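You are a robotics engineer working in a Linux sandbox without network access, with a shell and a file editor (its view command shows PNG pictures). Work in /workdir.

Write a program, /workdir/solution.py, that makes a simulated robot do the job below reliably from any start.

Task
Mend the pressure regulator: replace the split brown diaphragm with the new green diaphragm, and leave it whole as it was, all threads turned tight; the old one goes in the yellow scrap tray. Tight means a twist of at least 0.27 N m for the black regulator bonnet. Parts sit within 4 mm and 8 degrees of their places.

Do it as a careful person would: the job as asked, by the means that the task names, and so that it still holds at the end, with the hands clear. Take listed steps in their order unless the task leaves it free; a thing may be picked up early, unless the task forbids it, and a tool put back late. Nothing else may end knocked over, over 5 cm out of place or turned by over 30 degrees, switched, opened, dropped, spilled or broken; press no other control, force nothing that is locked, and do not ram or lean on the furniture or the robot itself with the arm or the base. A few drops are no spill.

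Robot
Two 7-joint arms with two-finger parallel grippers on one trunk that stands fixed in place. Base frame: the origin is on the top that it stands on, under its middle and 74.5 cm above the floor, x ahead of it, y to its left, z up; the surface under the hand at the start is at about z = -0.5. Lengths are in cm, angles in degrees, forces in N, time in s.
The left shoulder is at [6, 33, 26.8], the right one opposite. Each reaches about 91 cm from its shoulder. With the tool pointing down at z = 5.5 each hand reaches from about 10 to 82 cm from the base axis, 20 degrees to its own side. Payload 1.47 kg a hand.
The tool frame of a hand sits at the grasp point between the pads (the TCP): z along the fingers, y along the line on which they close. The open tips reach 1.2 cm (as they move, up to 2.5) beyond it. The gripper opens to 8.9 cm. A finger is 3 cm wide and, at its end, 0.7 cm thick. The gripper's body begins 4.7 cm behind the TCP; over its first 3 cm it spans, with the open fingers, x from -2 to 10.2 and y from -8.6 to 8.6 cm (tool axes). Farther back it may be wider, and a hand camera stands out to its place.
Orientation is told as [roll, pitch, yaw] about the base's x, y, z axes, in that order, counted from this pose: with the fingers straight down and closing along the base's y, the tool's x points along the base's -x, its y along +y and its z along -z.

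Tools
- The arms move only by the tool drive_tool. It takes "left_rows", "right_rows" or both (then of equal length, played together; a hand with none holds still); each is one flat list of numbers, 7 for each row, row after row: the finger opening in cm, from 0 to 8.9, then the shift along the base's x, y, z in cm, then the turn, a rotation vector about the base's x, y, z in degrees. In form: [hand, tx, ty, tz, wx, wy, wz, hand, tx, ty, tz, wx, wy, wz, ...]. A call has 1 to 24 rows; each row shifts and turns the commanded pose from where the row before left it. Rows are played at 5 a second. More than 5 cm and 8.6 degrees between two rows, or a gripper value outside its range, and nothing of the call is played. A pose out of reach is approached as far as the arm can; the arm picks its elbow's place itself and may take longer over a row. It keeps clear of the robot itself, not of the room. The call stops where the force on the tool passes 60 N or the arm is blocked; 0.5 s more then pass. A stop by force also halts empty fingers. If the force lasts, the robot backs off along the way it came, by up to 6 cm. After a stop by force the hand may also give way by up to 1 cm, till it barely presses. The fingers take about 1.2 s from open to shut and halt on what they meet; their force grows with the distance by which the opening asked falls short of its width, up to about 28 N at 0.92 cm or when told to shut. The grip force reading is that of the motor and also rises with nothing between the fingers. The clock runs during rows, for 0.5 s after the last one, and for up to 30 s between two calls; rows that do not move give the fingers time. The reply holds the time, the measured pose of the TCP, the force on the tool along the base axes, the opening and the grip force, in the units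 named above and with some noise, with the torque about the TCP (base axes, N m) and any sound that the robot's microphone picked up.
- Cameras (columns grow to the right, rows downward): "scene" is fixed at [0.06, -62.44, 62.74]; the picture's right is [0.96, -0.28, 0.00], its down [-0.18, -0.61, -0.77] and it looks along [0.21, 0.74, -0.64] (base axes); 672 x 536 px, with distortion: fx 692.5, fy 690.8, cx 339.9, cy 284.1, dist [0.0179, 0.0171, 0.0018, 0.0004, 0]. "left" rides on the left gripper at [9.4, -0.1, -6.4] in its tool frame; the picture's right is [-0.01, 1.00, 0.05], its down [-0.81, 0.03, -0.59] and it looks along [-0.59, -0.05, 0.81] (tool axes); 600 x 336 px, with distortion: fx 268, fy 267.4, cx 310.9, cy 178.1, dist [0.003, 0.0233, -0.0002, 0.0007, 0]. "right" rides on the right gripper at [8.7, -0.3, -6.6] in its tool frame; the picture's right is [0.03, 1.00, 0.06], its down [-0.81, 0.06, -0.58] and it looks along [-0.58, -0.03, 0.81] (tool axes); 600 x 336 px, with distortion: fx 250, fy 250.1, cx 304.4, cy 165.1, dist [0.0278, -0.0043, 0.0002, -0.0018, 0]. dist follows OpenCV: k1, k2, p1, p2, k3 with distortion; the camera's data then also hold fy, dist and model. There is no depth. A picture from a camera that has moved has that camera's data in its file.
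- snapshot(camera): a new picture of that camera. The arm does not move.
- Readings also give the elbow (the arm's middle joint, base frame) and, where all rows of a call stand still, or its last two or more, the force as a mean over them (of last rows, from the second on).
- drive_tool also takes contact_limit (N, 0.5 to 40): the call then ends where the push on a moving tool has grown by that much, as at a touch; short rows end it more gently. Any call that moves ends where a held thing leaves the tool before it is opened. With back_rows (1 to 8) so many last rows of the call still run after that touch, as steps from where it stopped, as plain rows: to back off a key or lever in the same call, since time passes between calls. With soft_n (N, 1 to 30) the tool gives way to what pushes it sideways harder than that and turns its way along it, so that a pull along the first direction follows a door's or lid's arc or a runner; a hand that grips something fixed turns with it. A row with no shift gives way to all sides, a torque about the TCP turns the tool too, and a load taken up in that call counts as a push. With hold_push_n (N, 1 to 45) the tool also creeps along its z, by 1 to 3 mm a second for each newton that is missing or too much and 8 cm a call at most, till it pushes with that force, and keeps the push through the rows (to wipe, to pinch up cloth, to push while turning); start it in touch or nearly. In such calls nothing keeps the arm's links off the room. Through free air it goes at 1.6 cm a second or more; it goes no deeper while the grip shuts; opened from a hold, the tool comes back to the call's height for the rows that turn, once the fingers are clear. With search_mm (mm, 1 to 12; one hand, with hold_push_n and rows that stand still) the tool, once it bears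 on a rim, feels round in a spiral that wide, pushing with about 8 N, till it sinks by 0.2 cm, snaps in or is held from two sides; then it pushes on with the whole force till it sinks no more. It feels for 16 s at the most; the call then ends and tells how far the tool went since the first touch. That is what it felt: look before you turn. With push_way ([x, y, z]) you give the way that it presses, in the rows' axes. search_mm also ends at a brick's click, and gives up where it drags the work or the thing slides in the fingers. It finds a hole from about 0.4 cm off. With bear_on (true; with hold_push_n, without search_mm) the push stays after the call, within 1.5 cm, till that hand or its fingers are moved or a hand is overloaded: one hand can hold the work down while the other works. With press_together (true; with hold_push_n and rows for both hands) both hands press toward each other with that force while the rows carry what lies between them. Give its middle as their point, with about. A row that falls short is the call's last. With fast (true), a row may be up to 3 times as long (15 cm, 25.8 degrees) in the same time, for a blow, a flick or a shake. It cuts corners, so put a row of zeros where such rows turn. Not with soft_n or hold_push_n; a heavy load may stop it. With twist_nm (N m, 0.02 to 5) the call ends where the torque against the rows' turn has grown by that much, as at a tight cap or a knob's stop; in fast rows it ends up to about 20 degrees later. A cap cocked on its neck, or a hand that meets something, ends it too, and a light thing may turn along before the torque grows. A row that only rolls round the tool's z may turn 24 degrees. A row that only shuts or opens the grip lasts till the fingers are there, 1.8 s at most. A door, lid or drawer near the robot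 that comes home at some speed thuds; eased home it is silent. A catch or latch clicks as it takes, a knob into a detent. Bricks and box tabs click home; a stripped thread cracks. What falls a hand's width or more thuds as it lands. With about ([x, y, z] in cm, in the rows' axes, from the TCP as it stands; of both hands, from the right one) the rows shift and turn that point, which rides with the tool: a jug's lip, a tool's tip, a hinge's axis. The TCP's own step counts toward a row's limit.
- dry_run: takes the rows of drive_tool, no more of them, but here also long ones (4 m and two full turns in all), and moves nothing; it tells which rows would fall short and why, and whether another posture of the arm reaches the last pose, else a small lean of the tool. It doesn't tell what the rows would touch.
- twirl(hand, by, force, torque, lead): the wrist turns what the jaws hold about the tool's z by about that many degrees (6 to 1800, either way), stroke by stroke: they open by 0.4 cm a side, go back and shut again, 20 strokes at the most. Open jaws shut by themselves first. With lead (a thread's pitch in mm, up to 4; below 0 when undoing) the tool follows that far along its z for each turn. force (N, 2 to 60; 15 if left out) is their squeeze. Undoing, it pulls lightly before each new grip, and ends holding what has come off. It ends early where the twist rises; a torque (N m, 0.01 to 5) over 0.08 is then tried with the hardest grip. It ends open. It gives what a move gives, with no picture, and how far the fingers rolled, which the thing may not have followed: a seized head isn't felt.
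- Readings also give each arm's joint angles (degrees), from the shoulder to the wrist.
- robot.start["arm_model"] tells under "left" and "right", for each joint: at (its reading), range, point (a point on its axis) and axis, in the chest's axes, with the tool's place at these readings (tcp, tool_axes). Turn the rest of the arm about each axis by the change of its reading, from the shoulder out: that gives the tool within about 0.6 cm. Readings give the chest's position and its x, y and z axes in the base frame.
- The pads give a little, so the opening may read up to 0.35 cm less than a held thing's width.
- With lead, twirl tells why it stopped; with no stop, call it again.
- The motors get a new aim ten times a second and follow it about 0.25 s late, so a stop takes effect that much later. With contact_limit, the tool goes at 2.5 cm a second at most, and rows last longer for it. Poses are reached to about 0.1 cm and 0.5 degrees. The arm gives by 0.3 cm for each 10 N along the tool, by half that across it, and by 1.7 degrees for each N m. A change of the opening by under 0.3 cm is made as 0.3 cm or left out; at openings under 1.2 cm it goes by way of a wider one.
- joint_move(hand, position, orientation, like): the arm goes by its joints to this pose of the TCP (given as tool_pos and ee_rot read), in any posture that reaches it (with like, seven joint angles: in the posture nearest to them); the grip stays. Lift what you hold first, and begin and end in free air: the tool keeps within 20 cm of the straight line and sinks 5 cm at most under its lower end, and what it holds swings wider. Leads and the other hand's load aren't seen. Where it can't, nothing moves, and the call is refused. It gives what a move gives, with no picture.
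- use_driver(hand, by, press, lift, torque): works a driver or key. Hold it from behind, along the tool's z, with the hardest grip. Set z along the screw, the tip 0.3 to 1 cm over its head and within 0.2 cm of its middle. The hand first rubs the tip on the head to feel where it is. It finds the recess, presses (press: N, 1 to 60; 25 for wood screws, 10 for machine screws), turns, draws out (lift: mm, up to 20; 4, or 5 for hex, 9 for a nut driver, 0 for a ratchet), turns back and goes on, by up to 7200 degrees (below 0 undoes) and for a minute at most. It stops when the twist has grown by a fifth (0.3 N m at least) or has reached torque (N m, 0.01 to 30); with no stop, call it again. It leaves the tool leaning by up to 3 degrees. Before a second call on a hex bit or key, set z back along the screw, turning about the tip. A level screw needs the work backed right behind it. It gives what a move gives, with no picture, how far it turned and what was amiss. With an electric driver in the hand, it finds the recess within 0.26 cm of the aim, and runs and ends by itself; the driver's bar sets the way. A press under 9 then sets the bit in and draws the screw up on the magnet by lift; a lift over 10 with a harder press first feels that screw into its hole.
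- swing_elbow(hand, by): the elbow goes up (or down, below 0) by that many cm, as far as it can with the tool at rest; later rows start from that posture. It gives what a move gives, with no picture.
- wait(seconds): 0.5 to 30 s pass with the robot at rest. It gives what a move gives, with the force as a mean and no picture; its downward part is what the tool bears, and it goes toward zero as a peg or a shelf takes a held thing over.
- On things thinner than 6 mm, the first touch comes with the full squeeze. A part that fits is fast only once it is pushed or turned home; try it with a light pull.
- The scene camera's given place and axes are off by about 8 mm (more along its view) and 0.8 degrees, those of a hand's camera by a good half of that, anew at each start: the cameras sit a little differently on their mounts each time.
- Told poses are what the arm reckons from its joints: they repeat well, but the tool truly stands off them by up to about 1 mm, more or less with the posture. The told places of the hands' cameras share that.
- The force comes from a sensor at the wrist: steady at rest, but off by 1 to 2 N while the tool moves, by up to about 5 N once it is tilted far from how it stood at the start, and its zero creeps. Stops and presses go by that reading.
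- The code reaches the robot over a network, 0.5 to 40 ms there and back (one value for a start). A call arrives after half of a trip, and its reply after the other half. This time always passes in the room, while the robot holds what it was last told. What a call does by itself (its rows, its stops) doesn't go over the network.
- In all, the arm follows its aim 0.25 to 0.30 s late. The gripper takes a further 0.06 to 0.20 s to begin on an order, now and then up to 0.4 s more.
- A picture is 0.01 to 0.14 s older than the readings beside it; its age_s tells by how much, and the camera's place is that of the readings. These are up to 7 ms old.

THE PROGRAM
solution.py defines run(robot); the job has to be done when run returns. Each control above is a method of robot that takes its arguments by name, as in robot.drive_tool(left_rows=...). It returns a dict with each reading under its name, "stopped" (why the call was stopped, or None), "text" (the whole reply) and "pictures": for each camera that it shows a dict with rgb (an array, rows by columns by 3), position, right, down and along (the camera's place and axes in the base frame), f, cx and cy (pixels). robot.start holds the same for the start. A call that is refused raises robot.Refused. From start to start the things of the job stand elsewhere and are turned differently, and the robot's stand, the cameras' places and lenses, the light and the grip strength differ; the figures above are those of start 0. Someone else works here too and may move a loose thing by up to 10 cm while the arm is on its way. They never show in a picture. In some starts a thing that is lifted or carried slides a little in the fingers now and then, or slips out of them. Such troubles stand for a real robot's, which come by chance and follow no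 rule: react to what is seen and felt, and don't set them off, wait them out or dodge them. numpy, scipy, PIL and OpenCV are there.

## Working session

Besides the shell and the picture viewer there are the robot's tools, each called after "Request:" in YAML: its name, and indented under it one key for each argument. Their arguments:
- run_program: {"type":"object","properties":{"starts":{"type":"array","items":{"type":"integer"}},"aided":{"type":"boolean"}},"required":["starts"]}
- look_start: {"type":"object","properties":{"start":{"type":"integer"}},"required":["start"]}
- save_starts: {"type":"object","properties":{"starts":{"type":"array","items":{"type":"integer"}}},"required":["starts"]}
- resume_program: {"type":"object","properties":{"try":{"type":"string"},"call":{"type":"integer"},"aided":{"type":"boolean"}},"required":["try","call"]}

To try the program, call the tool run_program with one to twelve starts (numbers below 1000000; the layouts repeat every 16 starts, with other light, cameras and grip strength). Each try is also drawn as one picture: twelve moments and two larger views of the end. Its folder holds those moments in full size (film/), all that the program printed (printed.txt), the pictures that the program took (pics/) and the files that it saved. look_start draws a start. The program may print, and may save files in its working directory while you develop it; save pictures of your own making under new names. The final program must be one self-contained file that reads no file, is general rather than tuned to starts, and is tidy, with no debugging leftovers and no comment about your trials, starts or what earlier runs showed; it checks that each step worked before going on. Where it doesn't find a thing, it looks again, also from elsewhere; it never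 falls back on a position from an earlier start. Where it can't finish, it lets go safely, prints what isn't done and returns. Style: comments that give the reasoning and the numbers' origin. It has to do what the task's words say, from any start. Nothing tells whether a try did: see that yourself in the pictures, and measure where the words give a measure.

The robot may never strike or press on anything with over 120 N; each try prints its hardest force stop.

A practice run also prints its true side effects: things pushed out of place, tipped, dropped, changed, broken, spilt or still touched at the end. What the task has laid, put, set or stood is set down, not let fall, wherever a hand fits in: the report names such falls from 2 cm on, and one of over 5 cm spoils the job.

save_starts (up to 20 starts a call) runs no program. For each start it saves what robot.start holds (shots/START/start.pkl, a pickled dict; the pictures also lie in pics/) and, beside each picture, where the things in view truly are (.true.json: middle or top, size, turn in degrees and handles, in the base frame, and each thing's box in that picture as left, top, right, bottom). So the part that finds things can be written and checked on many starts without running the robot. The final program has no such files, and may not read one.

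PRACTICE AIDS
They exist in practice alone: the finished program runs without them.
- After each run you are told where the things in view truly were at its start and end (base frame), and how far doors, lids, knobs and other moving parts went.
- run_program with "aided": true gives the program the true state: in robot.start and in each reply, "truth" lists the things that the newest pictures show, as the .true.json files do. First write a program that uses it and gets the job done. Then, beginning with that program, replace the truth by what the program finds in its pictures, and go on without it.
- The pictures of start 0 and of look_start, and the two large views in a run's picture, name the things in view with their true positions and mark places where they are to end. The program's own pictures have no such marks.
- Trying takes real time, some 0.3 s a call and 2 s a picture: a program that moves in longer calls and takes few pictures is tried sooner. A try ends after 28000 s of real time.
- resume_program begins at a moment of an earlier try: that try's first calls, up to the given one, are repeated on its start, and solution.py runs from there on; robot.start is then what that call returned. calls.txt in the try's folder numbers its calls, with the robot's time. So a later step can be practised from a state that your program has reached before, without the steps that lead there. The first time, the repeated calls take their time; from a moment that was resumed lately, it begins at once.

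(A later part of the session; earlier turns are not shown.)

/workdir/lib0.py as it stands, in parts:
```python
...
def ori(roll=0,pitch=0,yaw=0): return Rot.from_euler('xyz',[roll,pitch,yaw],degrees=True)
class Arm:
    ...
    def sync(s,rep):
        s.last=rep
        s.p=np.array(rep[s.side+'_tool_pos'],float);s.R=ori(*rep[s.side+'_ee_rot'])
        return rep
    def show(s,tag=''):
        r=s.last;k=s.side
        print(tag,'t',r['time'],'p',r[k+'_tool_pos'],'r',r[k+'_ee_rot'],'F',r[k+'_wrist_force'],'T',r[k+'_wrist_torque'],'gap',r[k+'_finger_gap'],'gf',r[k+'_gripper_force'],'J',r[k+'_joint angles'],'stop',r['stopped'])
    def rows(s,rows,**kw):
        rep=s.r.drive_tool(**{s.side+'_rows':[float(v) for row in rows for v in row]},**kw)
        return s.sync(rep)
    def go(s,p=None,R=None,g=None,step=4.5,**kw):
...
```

View /workdir/pics/m1.png

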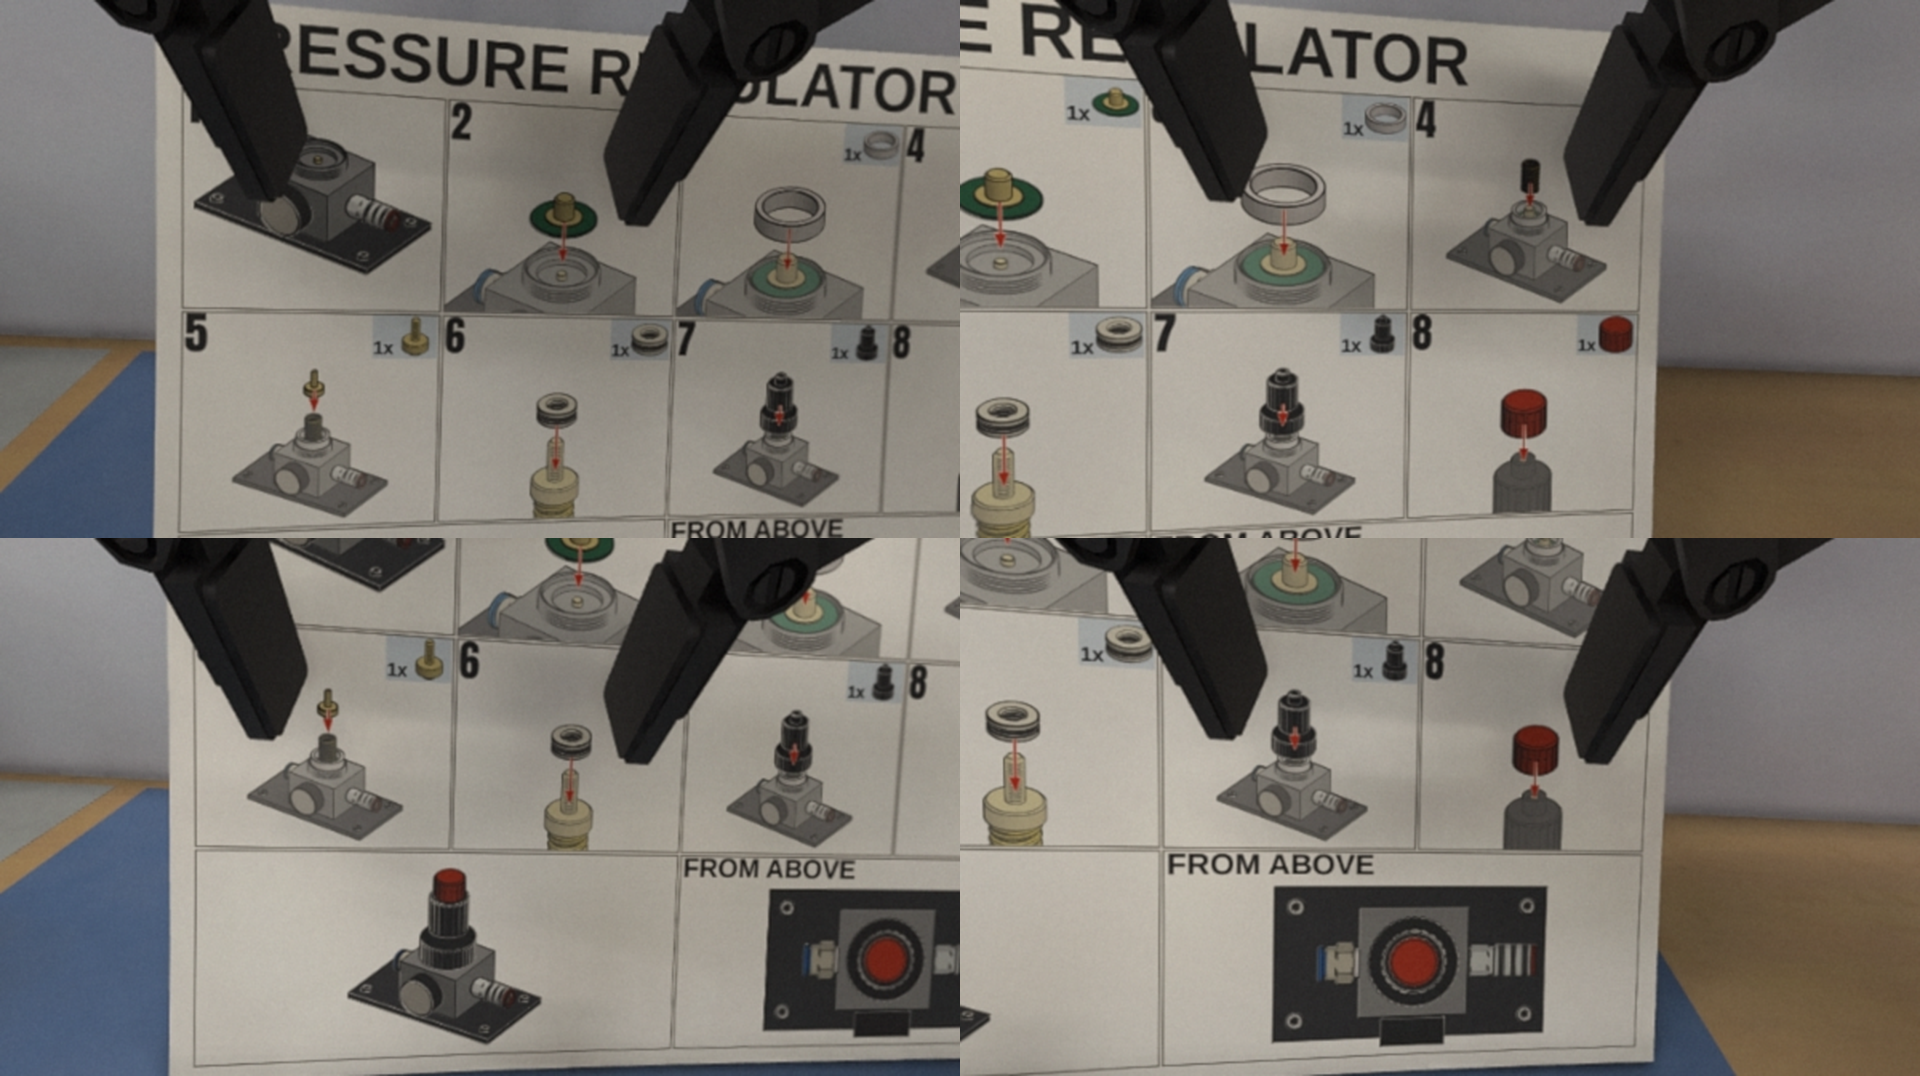

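View /workdir/pics/m2.png

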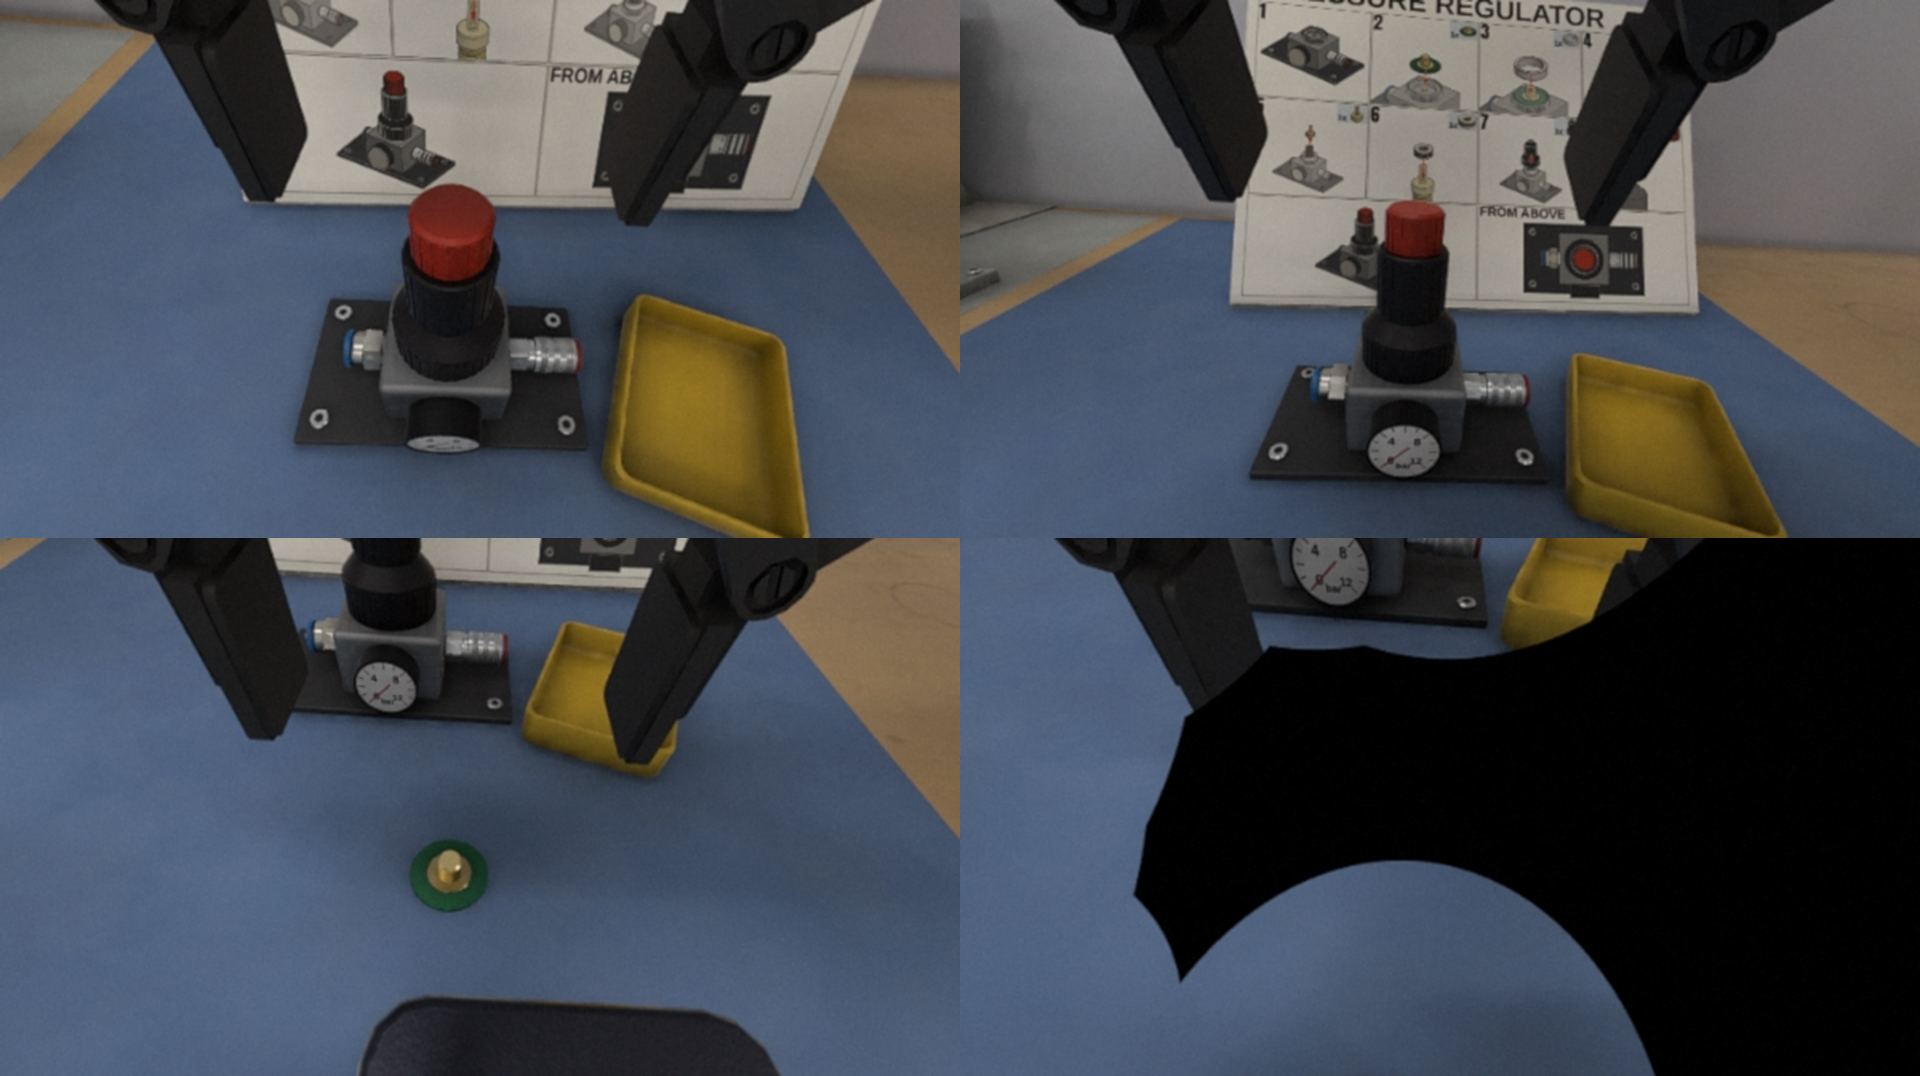

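```bash
cd /workdir; cat >> lib0.py <<'E'
def tip(g): return 1.2+np.sqrt(5.5**2-(g/2-0.9)**2)-4.204
def extra(rep):
    skip=('time','left_','right_','chest','right joints','left joints')
    for ln in rep['text'].split('\n'):
        if not ln.startswith(skip): print('    >',ln)
def snap(a,tag='',cam=None):
    rep=a.r.snapshot(camera=cam or a.side)
    print('SNAP',tag)
    for t in rep.get('truth',[]) or []:
        if 'hose' not in t['name'] and 'leaflet' not in t['name'] and 'tray' not in t['name']: print('   ',*[v for k,v in t.items() if k!='box'])
    return rep
def grip(a,g,n=1):
    a.g=g;rep=a.rows([[g,0,0,0,0,0,0]]*n);a.show('grip');extra(rep);return rep
E
cat lib0.py - > solution.py <<'E'
def run(robot):
    a=Arm(robot,'right');l=Arm(robot,'left')
    rep=l.go([30,45,35])
    X,Y=29.2,6.2
    a.go([X,Y,18],ori(),g=5);a.go([X,Y,13.4],ori(),step=2);snap(a)
    grip(a,0)
    for k in range(8):
        rep=a.rows([[0,0,0,0.2,0,0,0]]+[[0]*7]*2);a.show('pull');extra(rep)
    a.go([X,Y,19],ori());snap(a)
    a.go([X,Y+14,19],ori())
    a.go([X,Y+14,4],ori())
    rep=a.go([X,Y+14,1.5],ori(),step=.2,contact_limit=3);a.show('down');extra(rep)
    grip(a,4.5);snap(a)
    a.go([X,Y+14,19],ori())
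    a.go([X,Y,16],ori(),g=6);snap(a)
    a.go([X,Y,10.2],ori(),step=2);snap(a)
    grip(a,0)
    rep=a.sync(robot.twirl(hand='right',by=-180,force=40,torque=1.0,lead=-1.5));a.show('tw');extra(rep);snap(a)
E
```

```text
(no output)
```

Request:
run_program:
  starts: [0]
  aided: true

```text
start 0: the program ran to its end; ended at 51 s after 28 calls; force stops 0; side effects: none; picture: runs/006_start0/film.png
truly, at the start (base frame, cm): black regulator bonnet middle [29.2, 6.2, 7.9], turned -89.0 degrees; red adjusting cap middle [29.2, 6.2, 11.5], turned -89.0 degrees; yellow scrap tray top [27.6, -7.2, -0.1], turned -18.0 degrees; regulator leaflet middle [52.1, 1.2, 12.8], turned -86.0 degrees; yellow scrap tray middle [27.6, -7.2, 0.7], turned -18.0 degrees; red hose plug middle [31.1, 47.6, 0.2], turned -55.0 degrees; red air hose middle [20.6, 44.8, -0.1]
truly, at the end (base frame, cm): black regulator bonnet middle [29.2, 6.2, 8.0], turned 91.0 degrees; red adjusting cap middle [29.2, 20.1, 0.5], turned -89.0 degrees; yellow scrap tray top [27.6, -7.2, -0.1], turned -18.0 degrees; yellow scrap tray middle [27.6, -7.2, 0.7], turned -18.0 degrees; regulator leaflet middle [52.1, 1.2, 12.8], turned -86.0 degrees; red hose plug middle [31.1, 47.6, 0.2], turned -55.0 degrees; red air hose middle [20.6, 44.8, -0.1]; red hose plug middle [24.8, 54.5, 0.2], turned -49.0 degrees
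[-0.01, 0.02, 0.0] gap 2.67 gf 28.0 J [60.1, 3.3, -0.7, 127.3, 0.1, 49.4, -120.7] stop None
pull t 15.6 p [29.23, 6.2, 14.85] r [0.0, 0.0, -0.1] F [0.1, 0.0, 0.0] T [0.01, 0.01, 0.0] gap 2.67 gf 27.9 J [60.1, 3.1, -0.7, 127.2, 0.1, 49.7, -120.6] stop None
pull t 16.8 p [29.24, 6.18, 15.03] r [0.0, 0.0, -0.1] F [-0.2, 0.2, 0.0] T [-0.03, -0.03, 0.0] gap 2.67 gf 28.3 J [60.0, 3.0, -0.7, 127.0, 0.1, 50.0, -120.6] stop None
SNAP 
    brass spring seat [29.2, 6.2, 9.6] [2.2, 2.2, 3.4] -89.0 0 [7.9, 11.3]
    black regulator bonnet [29.2, 6.2, 7.9] [5.0, 5.0, 7.4] -89.0 0 [4.2, 11.6]
    red adjusting cap [29.2, 6.2, 17.1] [2.7, 2.7, 1.9] -89.0 0 [16.1, 18.0]
down t 23.1 p [29.22, 20.14, 2.49] r [0.2, -0.1, -0.1] F [0.1, 0.2, 0.7] T [-0.02, 0.0, -0.01] gap 2.67 gf 27.4 J [66.1, 36.3, 0.4, 101.5, -0.3, 42.0, -113.3] stop stopped in row 11 (right hand): the force on the tool changed by as much as was asked; the commanded pose now lies on the row's line, as far along as the tool got
    > stopped in row 11 (right hand): the force on the tool changed by as much as was asked; the commanded pose now lies on the row's line, as far along as the tool got
grip t 24.3 p [29.22, 20.14, 2.49] r [0.1, -0.1, -0.1] F [0.1, 0.0, -0.1] T [0.0, 0.0, -0.01] gap 4.48 gf 0.1 J [66.1, 36.3, 0.4, 101.5, -0.3, 42.0, -113.3] stop None
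SNAP 
    black regulator bonnet [29.2, 6.2, 7.9] [5.0, 5.0, 7.4] -89.0 0 [4.2, 11.6]
    red adjusting cap [29.2, 20.1, 0.5] [2.7, 2.7, 1.9] -89.0 0 [-0.5, 1.5]
SNAP 
    brass spring seat [29.2, 6.2, 9.6] [2.2, 2.2, 3.4] -89.0 0 [7.9, 11.3]
    black regulator bonnet [29.2, 6.2, 7.9] [5.0, 5.0, 7.4] -89.0 0 [4.2, 11.6]
    red adjusting cap [29.2, 20.1, 0.5] [2.7, 2.7, 1.9] -89.0 0 [-0.5, 1.5]
SNAP 
    brass spring seat [29.2, 6.2, 9.6] [2.2, 2.2, 3.4] -89.0 0 [7.9, 11.3]
    black regulator bonnet [29.2, 6.2, 7.9] [5.0, 5.0, 7.4] -89.0 0 [4.2, 11.6]
    red adjusting cap [29.2, 20.1, 0.5] [2.7, 2.7, 1.9] -89.0 0 [-0.5, 1.5]
grip t 30.6 p [29.21, 6.22, 10.21] r [0.0, 0.0, -0.1] F [-0.3, -0.2, 0.7] T [0.03, -0.04, 0.0] gap 3.51 gf 27.3 J [57.0, 8.0, 2.3, 129.9, -0.5, 42.1, -120.2] stop None
tw t 50.5 p [29.3, 6.2, 10.31] r [0.0, -0.3, -0.1] F [0.3, 0.1, -0.1] T [-0.01, 0.03, 0.0] gap 5.36 gf 0.1 J [48.3, 8.0, 11.1, 129.9, -2.7, 42.1, -118.6] stop None
    > fingers rolled: -180.0
    > strokes: 2
SNAP 
    black regulator bonnet [29.2, 6.2, 8.0] [5.0, 5.0, 7.4] 91.0 0 [4.3, 11.7]
    red adjusting cap [29.2, 20.1, 0.5] [2.7, 2.7, 1.9] -89.0 0 [-0.5, 1.5]
```

```bash
cd /workdir; head -12 runs/006_start0/printed.txt | cut -c1-130; cat > v.py <<'E'
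import sys,glob
from PIL import Image,ImageDraw
# v.py run cols scale [crop l,t,r,b] idx...
run=glob.glob(f'runs/{sys.argv[1]}*')[0];cols=int(sys.argv[2]);sc=float(sys.argv[3]);rest=sys.argv[4:]
crop=None
if rest and ',' in rest[0]: crop=tuple(map(int,rest[0].split(',')));rest=rest[1:]
f=[x for x in sorted(glob.glob(run+'/pics/*.png')) if not x.split('/')[-1].startswith('000')]
if rest: f=[f[int(i)] for i in rest]
ims=[]
for x in f:
    i=Image.open(x).convert('RGB')
    if 'scene' not in x:i=i.rotate(180)
    if crop:i=i.crop(crop)
    i=i.resize((int(i.width*sc),int(i.height*sc)),Image.LANCZOS);ImageDraw.Draw(i).text((3,3),x.split('/')[-1],fill=(255,255,0));ims.append(i)
w=max(i.width for i in ims);h=max(i.height for i in ims)
M=Image.new('RGB',(w*cols,h*((len(ims)+cols-1)//cols)))
for k,i in enumerate(ims): M.paste(i,(w*(k%cols),h*(k//cols)))
M.save('pics/m1.png');print(len(ims),M.size)
E
python3 v.py 006 3 1.5 130,0,450,300
```

```text
SNAP 
    black regulator bonnet [29.2, 6.2, 7.9] [5.0, 5.0, 7.4] -89.0 0 [4.2, 11.6]
    red adjusting cap [29.2, 6.2, 11.5] [2.7, 2.7, 1.9] -89.0 0 [10.5, 12.4]
grip t 7.2 p [29.23, 6.2, 13.46] r [0.0, 0.0, 0.0] F [0.0, 0.8, 0.4] T [-0.02, -0.01, 0.01] gap 2.67 gf 28.0 J [60.2, 4.5, -0.9, 1
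pull t 8.4 p [29.23, 6.2, 13.46] r [0.0, 0.0, 0.0] F [1.0, 1.6, -5.1] T [0.05, -0.01, 0.01] gap 2.67 gf 28.2 J [60.2, 4.5, -0.8, 1
pull t 9.6 p [29.23, 6.2, 13.47] r [0.0, 0.0, 0.0] F [1.8, 3.3, -9.5] T [0.09, -0.06, 0.01] gap 2.67 gf 28.1 J [60.2, 4.4, -0.8, 1
pull t 10.8 p [29.23, 6.19, 13.47] r [0.0, 0.0, 0.0] F [3.2, 5.1, -13.6] T [0.16, -0.07, 0.01] gap 2.67 gf 27.9 J [60.1, 4.4, -0.8
pull t 12.0 p [29.23, 6.19, 13.47] r [0.0, 0.0, 0.0] F [4.3, 7.6, -17.9] T [0.16, -0.12, 0.01] gap 2.67 gf 27.9 J [60.1, 4.4, -0.8
pull t 13.2 p [29.24, 6.2, 14.48] r [0.0, 0.0, -0.1] F [0.2, 0.0, 0.1] T [-0.01, 0.02, 0.0] gap 2.67 gf 28.1 J [60.1, 3.5, -0.8, 1
    > heard: pop
pull t 14.4 p [29.24, 6.21, 14.66] r [0.0, 0.0, -0.1] F [0.1, 0.0, 0.1] T [-0.01, 0.02, 0.0] gap 2.67 gf 28.0 J [60.1, 3.3, -0.7, 
pull t 15.6 p [29.23, 6.2, 14.85] r [0.0, 0.0, -0.1] F [0.1, 0.0, 0.0] T [0.01, 0.01, 0.0] gap 2.67 gf 27.9 J [60.1, 3.1, -0.7, 12
6 (1440, 900)
```

View /workdir/pics/m1.png

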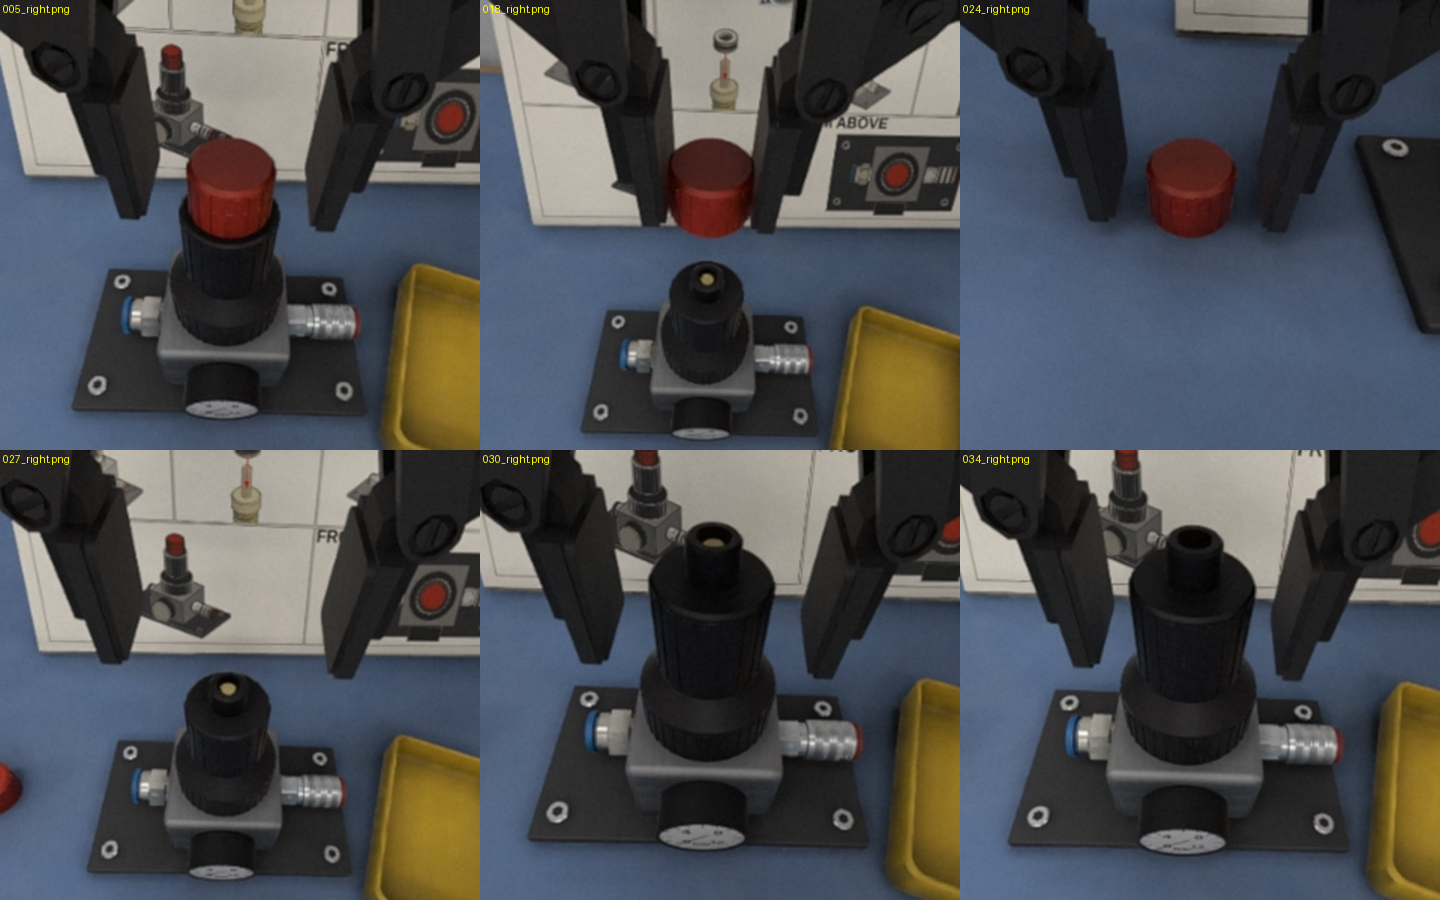

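```bash
cd /workdir; tail -4 runs/006_start0/calls.txt; sed -i "s/,'J',r\[k+'_joint angles'\],'stop',r\['stopped'\])/,'J7',r[k+'_joint angles'][6],'STOP' if r['stopped'] else '')/" lib0.py; cat lib0.py - > solution.py <<'E'
def run(robot):
    a=Arm(robot,'right')
    X,Y=29.2,6.2
    for k in range(8):
        rep=a.sync(robot.twirl(hand='right',by=-360,force=20,torque=1.0,lead=-2));a.show('tw');extra(rep);snap(a)
        if rep['right_gripper_force']>5: break
    a.g=0
    grip(a,0)
    for k in range(5):
        rep=a.rows([[0,0,0,0.3,0,0,0]]+[[0]*7]*2);a.show('pull');extra(rep)
    a.go(a.p+[0,0,8],step=.5);a.show();snap(a)
    a.go([X-8,Y+12,a.p[2]],ori())
    a.go([X-8,Y+12,7],ori())
    rep=a.go([X-8,Y+12,4.5],ori(),step=.2,contact_limit=3);a.show('down');extra(rep)
    grip(a,6);snap(a)
    a.go([X-8,Y+12,17],ori())
    a.go([X,Y,17],ori(),g=7);snap(a)
    a.go([X,Y,11],ori());snap(a)
    a.go([X,Y,8.5],ori());snap(a)
    a.go([X,Y,17],ori());
    a.go([X,Y,13],ori(0,-30,0));snap(a)
    a.go([X,Y,17],ori());
E
```

```text
25 28.6 s snapshot
26 30.6 s drive_tool
27 50.5 s twirl
28 50.6 s snapshot
```

Request:
resume_program:
  try: "006_start0"
  call: 33
  aided: true

```text
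refused: call: 1 to 28 in that try
```

Request:
resume_program:
  try: "006_start0"
  call: 27
  aided: true

```text
start 0: the program ran to its end; ended at 277 s after 40 calls; force stops 0; side effects: none; picture: runs/007_start0/film.png
truly, at the start (base frame, cm): black regulator bonnet middle [29.2, 6.2, 7.9], turned -89.0 degrees; red adjusting cap middle [29.2, 6.2, 11.5], turned -89.0 degrees; yellow scrap tray top [27.6, -7.2, -0.1], turned -18.0 degrees; regulator leaflet middle [52.1, 1.2, 12.8], turned -86.0 degrees; yellow scrap tray middle [27.6, -7.2, 0.7], turned -18.0 degrees; red hose plug middle [31.1, 47.6, 0.2], turned -55.0 degrees; red air hose middle [20.6, 44.8, -0.1]
truly, at the end (base frame, cm): white slip ring middle [29.2, 6.2, 5.5], turned -89.0 degrees; yellow range spring middle [29.2, 6.2, 6.8], turned -89.0 degrees; brass spring seat middle [29.3, 6.2, 9.6], turned -89.0 degrees; thrust bearing middle [29.3, 6.2, 9.7], turned -89.0 degrees; black regulator bonnet middle [20.0, 18.2, 3.2], turned -110.0 degrees; red adjusting cap middle [29.2, 20.1, 0.5], turned -89.0 degrees; split brown diaphragm middle [29.2, 6.2, 5.6], turned -89.0 degrees; yellow scrap tray top [27.6, -7.2, -0.1], turned -18.0 degrees; yellow scrap tray middle [27.6, -7.2, 0.7], turned -18.0 degrees; regulator leaflet middle [52.1, 1.2, 12.8], turned -86.0 degrees; red hose plug middle [31.1, 47.6, 0.2], turned -55.0 degrees; red air hose middle [20.6, 44.8, -0.1]; red hose plug middle [24.8, 54.5, 0.2], turned -49.0 degrees
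5.5] [3.7, 3.7, 1.0] -89.0 0 [5.0, 6.0]
    yellow range spring [29.2, 6.2, 6.8] [1.9, 1.9, 3.3] -89.0 0 [5.1, 8.5]
    black regulator bonnet [20.0, 18.2, 3.2] [5.0, 5.0, 7.4] -110.0 0 [-0.5, 6.9]
    red adjusting cap [29.2, 20.1, 0.5] [2.7, 2.7, 1.9] -89.0 0 [-0.5, 1.5]
    split brown diaphragm [29.2, 6.2, 5.6] [3.7, 3.7, 1.5] -89.0 0 [4.8, 6.3]
SNAP 
    white slip ring [29.2, 6.2, 5.5] [3.7, 3.7, 1.0] -89.0 0 [5.0, 6.0]
    yellow range spring [29.2, 6.2, 6.8] [1.9, 1.9, 3.3] -89.0 0 [5.1, 8.5]
    brass spring seat [29.3, 6.2, 9.6] [2.2, 2.2, 3.4] -89.0 0 [7.9, 11.3]
    thrust bearing [29.3, 6.2, 9.7] [1.9, 1.9, 0.7] -89.0 0 [9.3, 10.0]
    black regulator bonnet [20.0, 18.2, 3.2] [5.0, 5.0, 7.4] -110.0 0 [-0.5, 6.9]
    red adjusting cap [29.2, 20.1, 0.5] [2.7, 2.7, 1.9] -89.0 0 [-0.5, 1.5]
    split brown diaphragm [29.2, 6.2, 5.6] [3.7, 3.7, 1.5] -89.0 0 [4.8, 6.3]
SNAP 
    white slip ring [29.2, 6.2, 5.5] [3.7, 3.7, 1.0] -89.0 0 [5.0, 6.0]
    yellow range spring [29.2, 6.2, 6.8] [1.9, 1.9, 3.3] -89.0 0 [5.1, 8.5]
    brass spring seat [29.3, 6.2, 9.6] [2.2, 2.2, 3.4] -89.0 0 [7.9, 11.3]
    thrust bearing [29.3, 6.2, 9.7] [1.9, 1.9, 0.7] -89.0 0 [9.3, 10.0]
    black regulator bonnet [20.0, 18.2, 3.2] [5.0, 5.0, 7.4] -110.0 0 [-0.5, 6.9]
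    red adjusting cap [29.2, 20.1, 0.5] [2.7, 2.7, 1.9] -89.0 0 [-0.5, 1.5]
    split brown diaphragm [29.2, 6.2, 5.6] [3.7, 3.7, 1.5] -89.0 0 [4.8, 6.3]
SNAP 
    white slip ring [29.2, 6.2, 5.5] [3.7, 3.7, 1.0] -89.0 0 [5.0, 6.0]
    yellow range spring [29.2, 6.2, 6.8] [1.9, 1.9, 3.3] -89.0 0 [5.1, 8.5]
    brass spring seat [29.3, 6.2, 9.6] [2.2, 2.2, 3.4] -89.0 0 [7.9, 11.3]
    thrust bearing [29.3, 6.2, 9.7] [1.9, 1.9, 0.7] -89.0 0 [9.3, 10.0]
    black regulator bonnet [20.0, 18.2, 3.2] [5.0, 5.0, 7.4] -110.0 0 [-0.5, 6.9]
    red adjusting cap [29.2, 20.1, 0.5] [2.7, 2.7, 1.9] -89.0 0 [-0.5, 1.5]
    split brown diaphragm [29.2, 6.2, 5.6] [3.7, 3.7, 1.5] -89.0 0 [4.8, 6.3]
SNAP 
    white slip ring [29.2, 6.2, 5.5] [3.7, 3.7, 1.0] -89.0 0 [5.0, 6.0]
    yellow range spring [29.2, 6.2, 6.8] [1.9, 1.9, 3.3] -89.0 0 [5.1, 8.5]
    brass spring seat [29.3, 6.2, 9.6] [2.2, 2.2, 3.4] -89.0 0 [7.9, 11.3]
    thrust bearing [29.3, 6.2, 9.7] [1.9, 1.9, 0.7] -89.0 0 [9.3, 10.0]
    black regulator bonnet [20.0, 18.2, 3.2] [5.0, 5.0, 7.4] -110.0 0 [-0.5, 6.9]
    red adjusting cap [29.2, 20.1, 0.5] [2.7, 2.7, 1.9] -89.0 0 [-0.5, 1.5]
    split brown diaphragm [29.2, 6.2, 5.6] [3.7, 3.7, 1.5] -89.0 0 [4.8, 6.3]
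```

```bash
cd /workdir; grep -v "red adj" runs/007_start0/printed.txt | head -60 | cut -c1-170; python3 v.py 007 3 2 130,0,450,300 -6 -5 -4 -3 -2 -1
```

```text
tw t 84.7 p [29.24, 6.19, 10.53] r [0.6, 0.4, -0.4] F [0.2, -0.2, 0.1] T [0.03, 0.03, 0.01] gap 5.36 gf 0.0 J7 -117.7 
    > fingers rolled: -360.0
    > strokes: 3
SNAP 
    black regulator bonnet [29.2, 6.2, 8.2] [5.0, 5.0, 7.4] 91.0 0 [4.4, 11.9]
tw t 120.2 p [29.19, 6.22, 10.7] r [-0.4, 0.5, -0.1] F [0.1, 0.2, 0.0] T [-0.02, 0.01, 0.0] gap 5.36 gf 0.0 J7 -116.2 
    > fingers rolled: -360.0
    > strokes: 3
SNAP 
    black regulator bonnet [29.2, 6.2, 8.3] [5.0, 5.0, 7.4] 91.0 0 [4.6, 12.1]
tw t 155.9 p [29.27, 6.27, 10.96] r [-1.1, 0.6, 0.1] F [0.1, 0.0, 0.1] T [0.02, 0.02, 0.0] gap 5.28 gf 0.1 J7 -115.1 
    > fingers rolled: -360.0
    > strokes: 3
SNAP 
    black regulator bonnet [29.2, 6.2, 8.4] [5.0, 5.0, 7.4] 91.0 0 [4.7, 12.1]
tw t 169.8 p [29.11, 6.18, 10.98] r [-0.2, 0.7, 23.5] F [0.4, 0.0, 0.0] T [0.01, 0.07, -0.01] gap 5.36 gf 0.0 J7 -138.5 STOP
    > fingers rolled: -13.0
    > strokes: 2
    > stopped: the twist at the wrist rose to the torque asked for
SNAP 
    black regulator bonnet [29.2, 6.2, 8.4] [5.0, 5.0, 7.4] 88.0 0 [4.7, 12.1]
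tw t 186.7 p [28.94, 6.09, 11.01] r [-0.2, 0.8, 21.6] F [-0.5, -0.2, 0.1] T [0.04, -0.07, 0.0] gap 5.32 gf 0.1 J7 -136.7 STOP
    > fingers rolled: -52.0
    > strokes: 2
    > stopped: the twist at the wrist rose to the torque asked for
SNAP 
    black regulator bonnet [29.2, 6.2, 8.4] [5.0, 5.0, 7.4] 89.0 0 [4.7, 12.1]
tw t 212.7 p [28.51, 5.96, 11.03] r [0.3, -0.7, -161.4] F [0.0, 0.1, -0.1] T [-0.01, 0.02, -0.01] gap 5.32 gf 0.0 J7 44.0 STOP
    > fingers rolled: -52.0
    > strokes: 2
    > stopped: the twist at the wrist rose to the torque asked for
SNAP 
    black regulator bonnet [29.2, 6.2, 8.4] [5.0, 5.0, 7.4] 89.0 0 [4.7, 12.1]
tw t 229.6 p [28.19, 5.86, 11.09] r [-0.2, -0.6, -161.3] F [0.1, 0.1, -0.2] T [-0.02, 0.03, 0.0] gap 5.19 gf 0.1 J7 43.6 STOP
    > fingers rolled: -56.0
    > strokes: 2
    > stopped: the twist at the wrist rose to the torque asked for
SNAP 
    black regulator bonnet [29.2, 6.2, 8.4] [5.0, 5.0, 7.4] 89.0 0 [4.7, 12.1]
tw t 247.2 p [28.26, 5.84, 11.2] r [0.0, -1.2, -161.4] F [-0.2, 0.3, -0.3] T [-0.04, -0.02, 0.0] gap 5.19 gf 0.0 J7 43.4 STOP
    > fingers rolled: -56.0
    > strokes: 2
    > stopped: the twist at the wrist rose to the torque asked for
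SNAP 
    black regulator bonnet [29.2, 6.2, 8.4] [5.0, 5.0, 7.4] 89.0 0 [4.7, 12.1]
grip t 248.6 p [28.25, 5.85, 11.21] r [0.0, -1.2, -161.4] F [-0.1, 1.0, 0.0] T [-0.03, 0.03, 0.0] gap 3.49 gf 28.0 J7 43.4 
pull t 249.8 p [28.27, 5.85, 11.49] r [0.0, -1.2, -161.4] F [-0.3, 0.1, -1.4] T [-0.01, -0.02, -0.01] gap 3.49 gf 27.9 J7 43.2 
pull t 251.0 p [28.26, 5.86, 11.81] r [0.0, -1.2, -161.4] F [0.0, -0.1, -1.2] T [0.02, 0.03, -0.01] gap 3.49 gf 27.8 J7 43.0 
pull t 252.2 p [28.26, 5.89, 12.07] r [0.0, -1.2, -161.4] F [0.2, 0.0, -1.1] T [0.0, 0.05, -0.01] gap 3.49 gf 27.8 J7 42.9 
pull t 253.4 p [28.26, 5.87, 12.35] r [0.0, -1.2, -161.4] F [0.1, -0.1, -1.1] T [0.01, 0.04, -0.01] gap 3.49 gf 28.1 J7 42.8 
pull t 254.6 p [28.24, 5.85, 12.71] r [0.0, -1.2, -161.4] F [0.3, 0.0, -1.1] T [0.0, 0.06, -0.02] gap 3.49 gf 27.2 J7 42.6 
 t 258.4 p [28.21, 5.84, 20.66] r [0.0, -1.2, -161.4] F [0.0, -0.1, -1.3] T [0.01, 0.03, 0.0] gap 3.49 gf 27.7 J7 39.8 
SNAP 
    white slip ring [29.2, 6.2, 5.5] [3.7, 3.7, 1.0] -89.0 0 [5.0, 6.0]
    yellow range spring [29.2, 6.2, 6.8] [1.9, 1.9, 3.3] -89.0 0 [5.1, 8.5]
    brass spring seat [29.3, 6.2, 9.6] [2.2, 2.2, 3.4] -89.0 0 [7.9, 11.3]
    thrust bearing [29.3, 6.2, 9.7] [1.9, 1.9, 0.7] -89.0 0 [9.3, 10.0]
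    black regulator bonnet [29.2, 6.2, 17.8] [5.0, 5.0, 7.4] 89.0 0 [14.1, 21.5]
    split brown diaphragm [29.2, 6.2, 5.6] [3.7, 3.7, 1.5] -89.0 0 [4.8, 6.3]
down t 266.7 p [21.18, 18.32, 6.09] r [0.1, 0.1, 0.0] F [-0.1, -0.2, 0.2] T [0.05, -0.06, -0.01] gap 3.49 gf 28.0 J7 -90.7 STOP
6 (1920, 1200)
```

View /workdir/pics/m1.png

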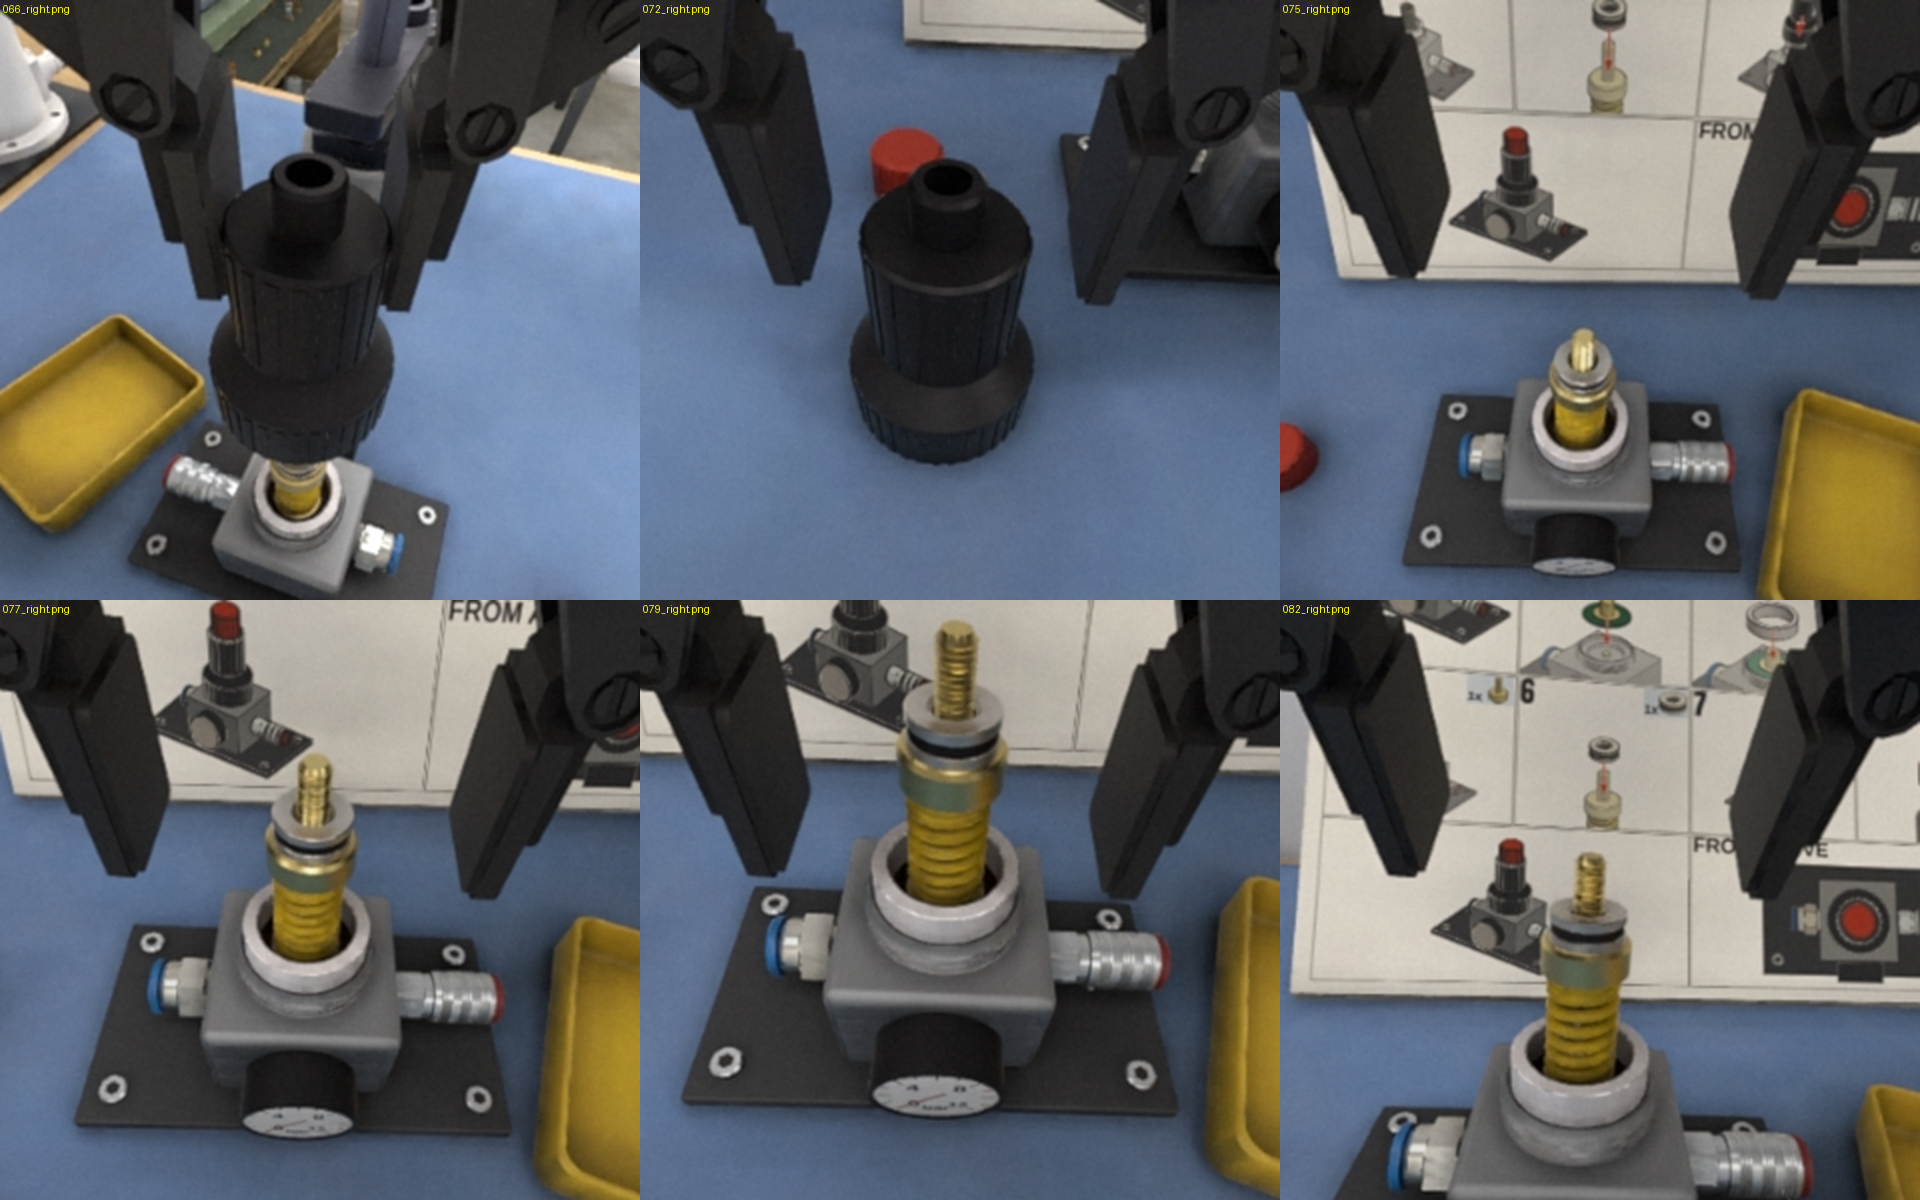

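```bash
cd /workdir; cat >> lib0.py <<'E'
def tr(rep,*names):
    for t in rep.get('truth',[]) or []:
        if any(n in t['name'] for n in names) and 'centre' in t: print('      *',t['name'][:16],t['centre'],t['yaw'],t['tilt'],t['foot_top_z'])
def pic(a,*names):
    rep=a.r.snapshot(camera=a.side);print('SNAP');tr(rep,*names);return rep
E
cat lib0.py - > solution.py <<'E'
def run(robot):
    a=Arm(robot,'right');l=Arm(robot,'left')
    rep=l.go([30,45,35])
    X,Y=29.2,6.2
    a.go([X,Y,18],ori(),g=5);a.go([X,Y,10.6],ori(),step=2);a.go([X,Y,10.6],ori())
    def roll(deg,**kw):
        n=int(np.ceil(abs(deg)/24))
        return a.rows([[a.g,0,0,0,0,0,deg/n]]*n,**kw)
    for k in range(8):
        roll(-180)
        grip(a,0)
        a.rows([[0,0,0,.15,0,0,0]]);a.show('pre')
        parts=[10,10,10,30,60,60] if k==0 else [180] if k<5 else [30]*6
        z0=a.p[2]
        for d in parts:
            rep=roll(d,twist_nm=(1.2 if k==0 else 0.3));a.show('roll%d'%k);extra(rep);tr(rep,'bonnet')
            if rep['stopped']:break
        if k>=5:
            rep=a.rows([[0,0,0,.2,0,0,0]]+[[0]*7]*2);a.show('test');extra(rep);tr(rep,'bonnet')
            if rep['right_wrist_force'][2]>-2.5: break
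            a.rows([[0,0,0,-.2,0,0,0]])
        a.rows([[0,0,0,-.075,0,0,0]])
        a.g=4.5;a.rows([[4.5,0,0,0,0,0,0]])
    a.go(a.p+[0,0,8],step=.5);a.show();pic(a,'bonnet','cap')
    a.go([X,Y+14,a.p[2]],ori())
    a.go([X,Y+14,7.5],ori())
    rep=a.go([X,Y+14,4.5],ori(),step=.2,contact_limit=3);a.show('down')
    grip(a,6);pic(a,'bonnet','cap')
    a.go([X,Y+14,17],ori())
    a.go([X,Y,17],ori(),g=5)
E
```

```text
(no output)
```

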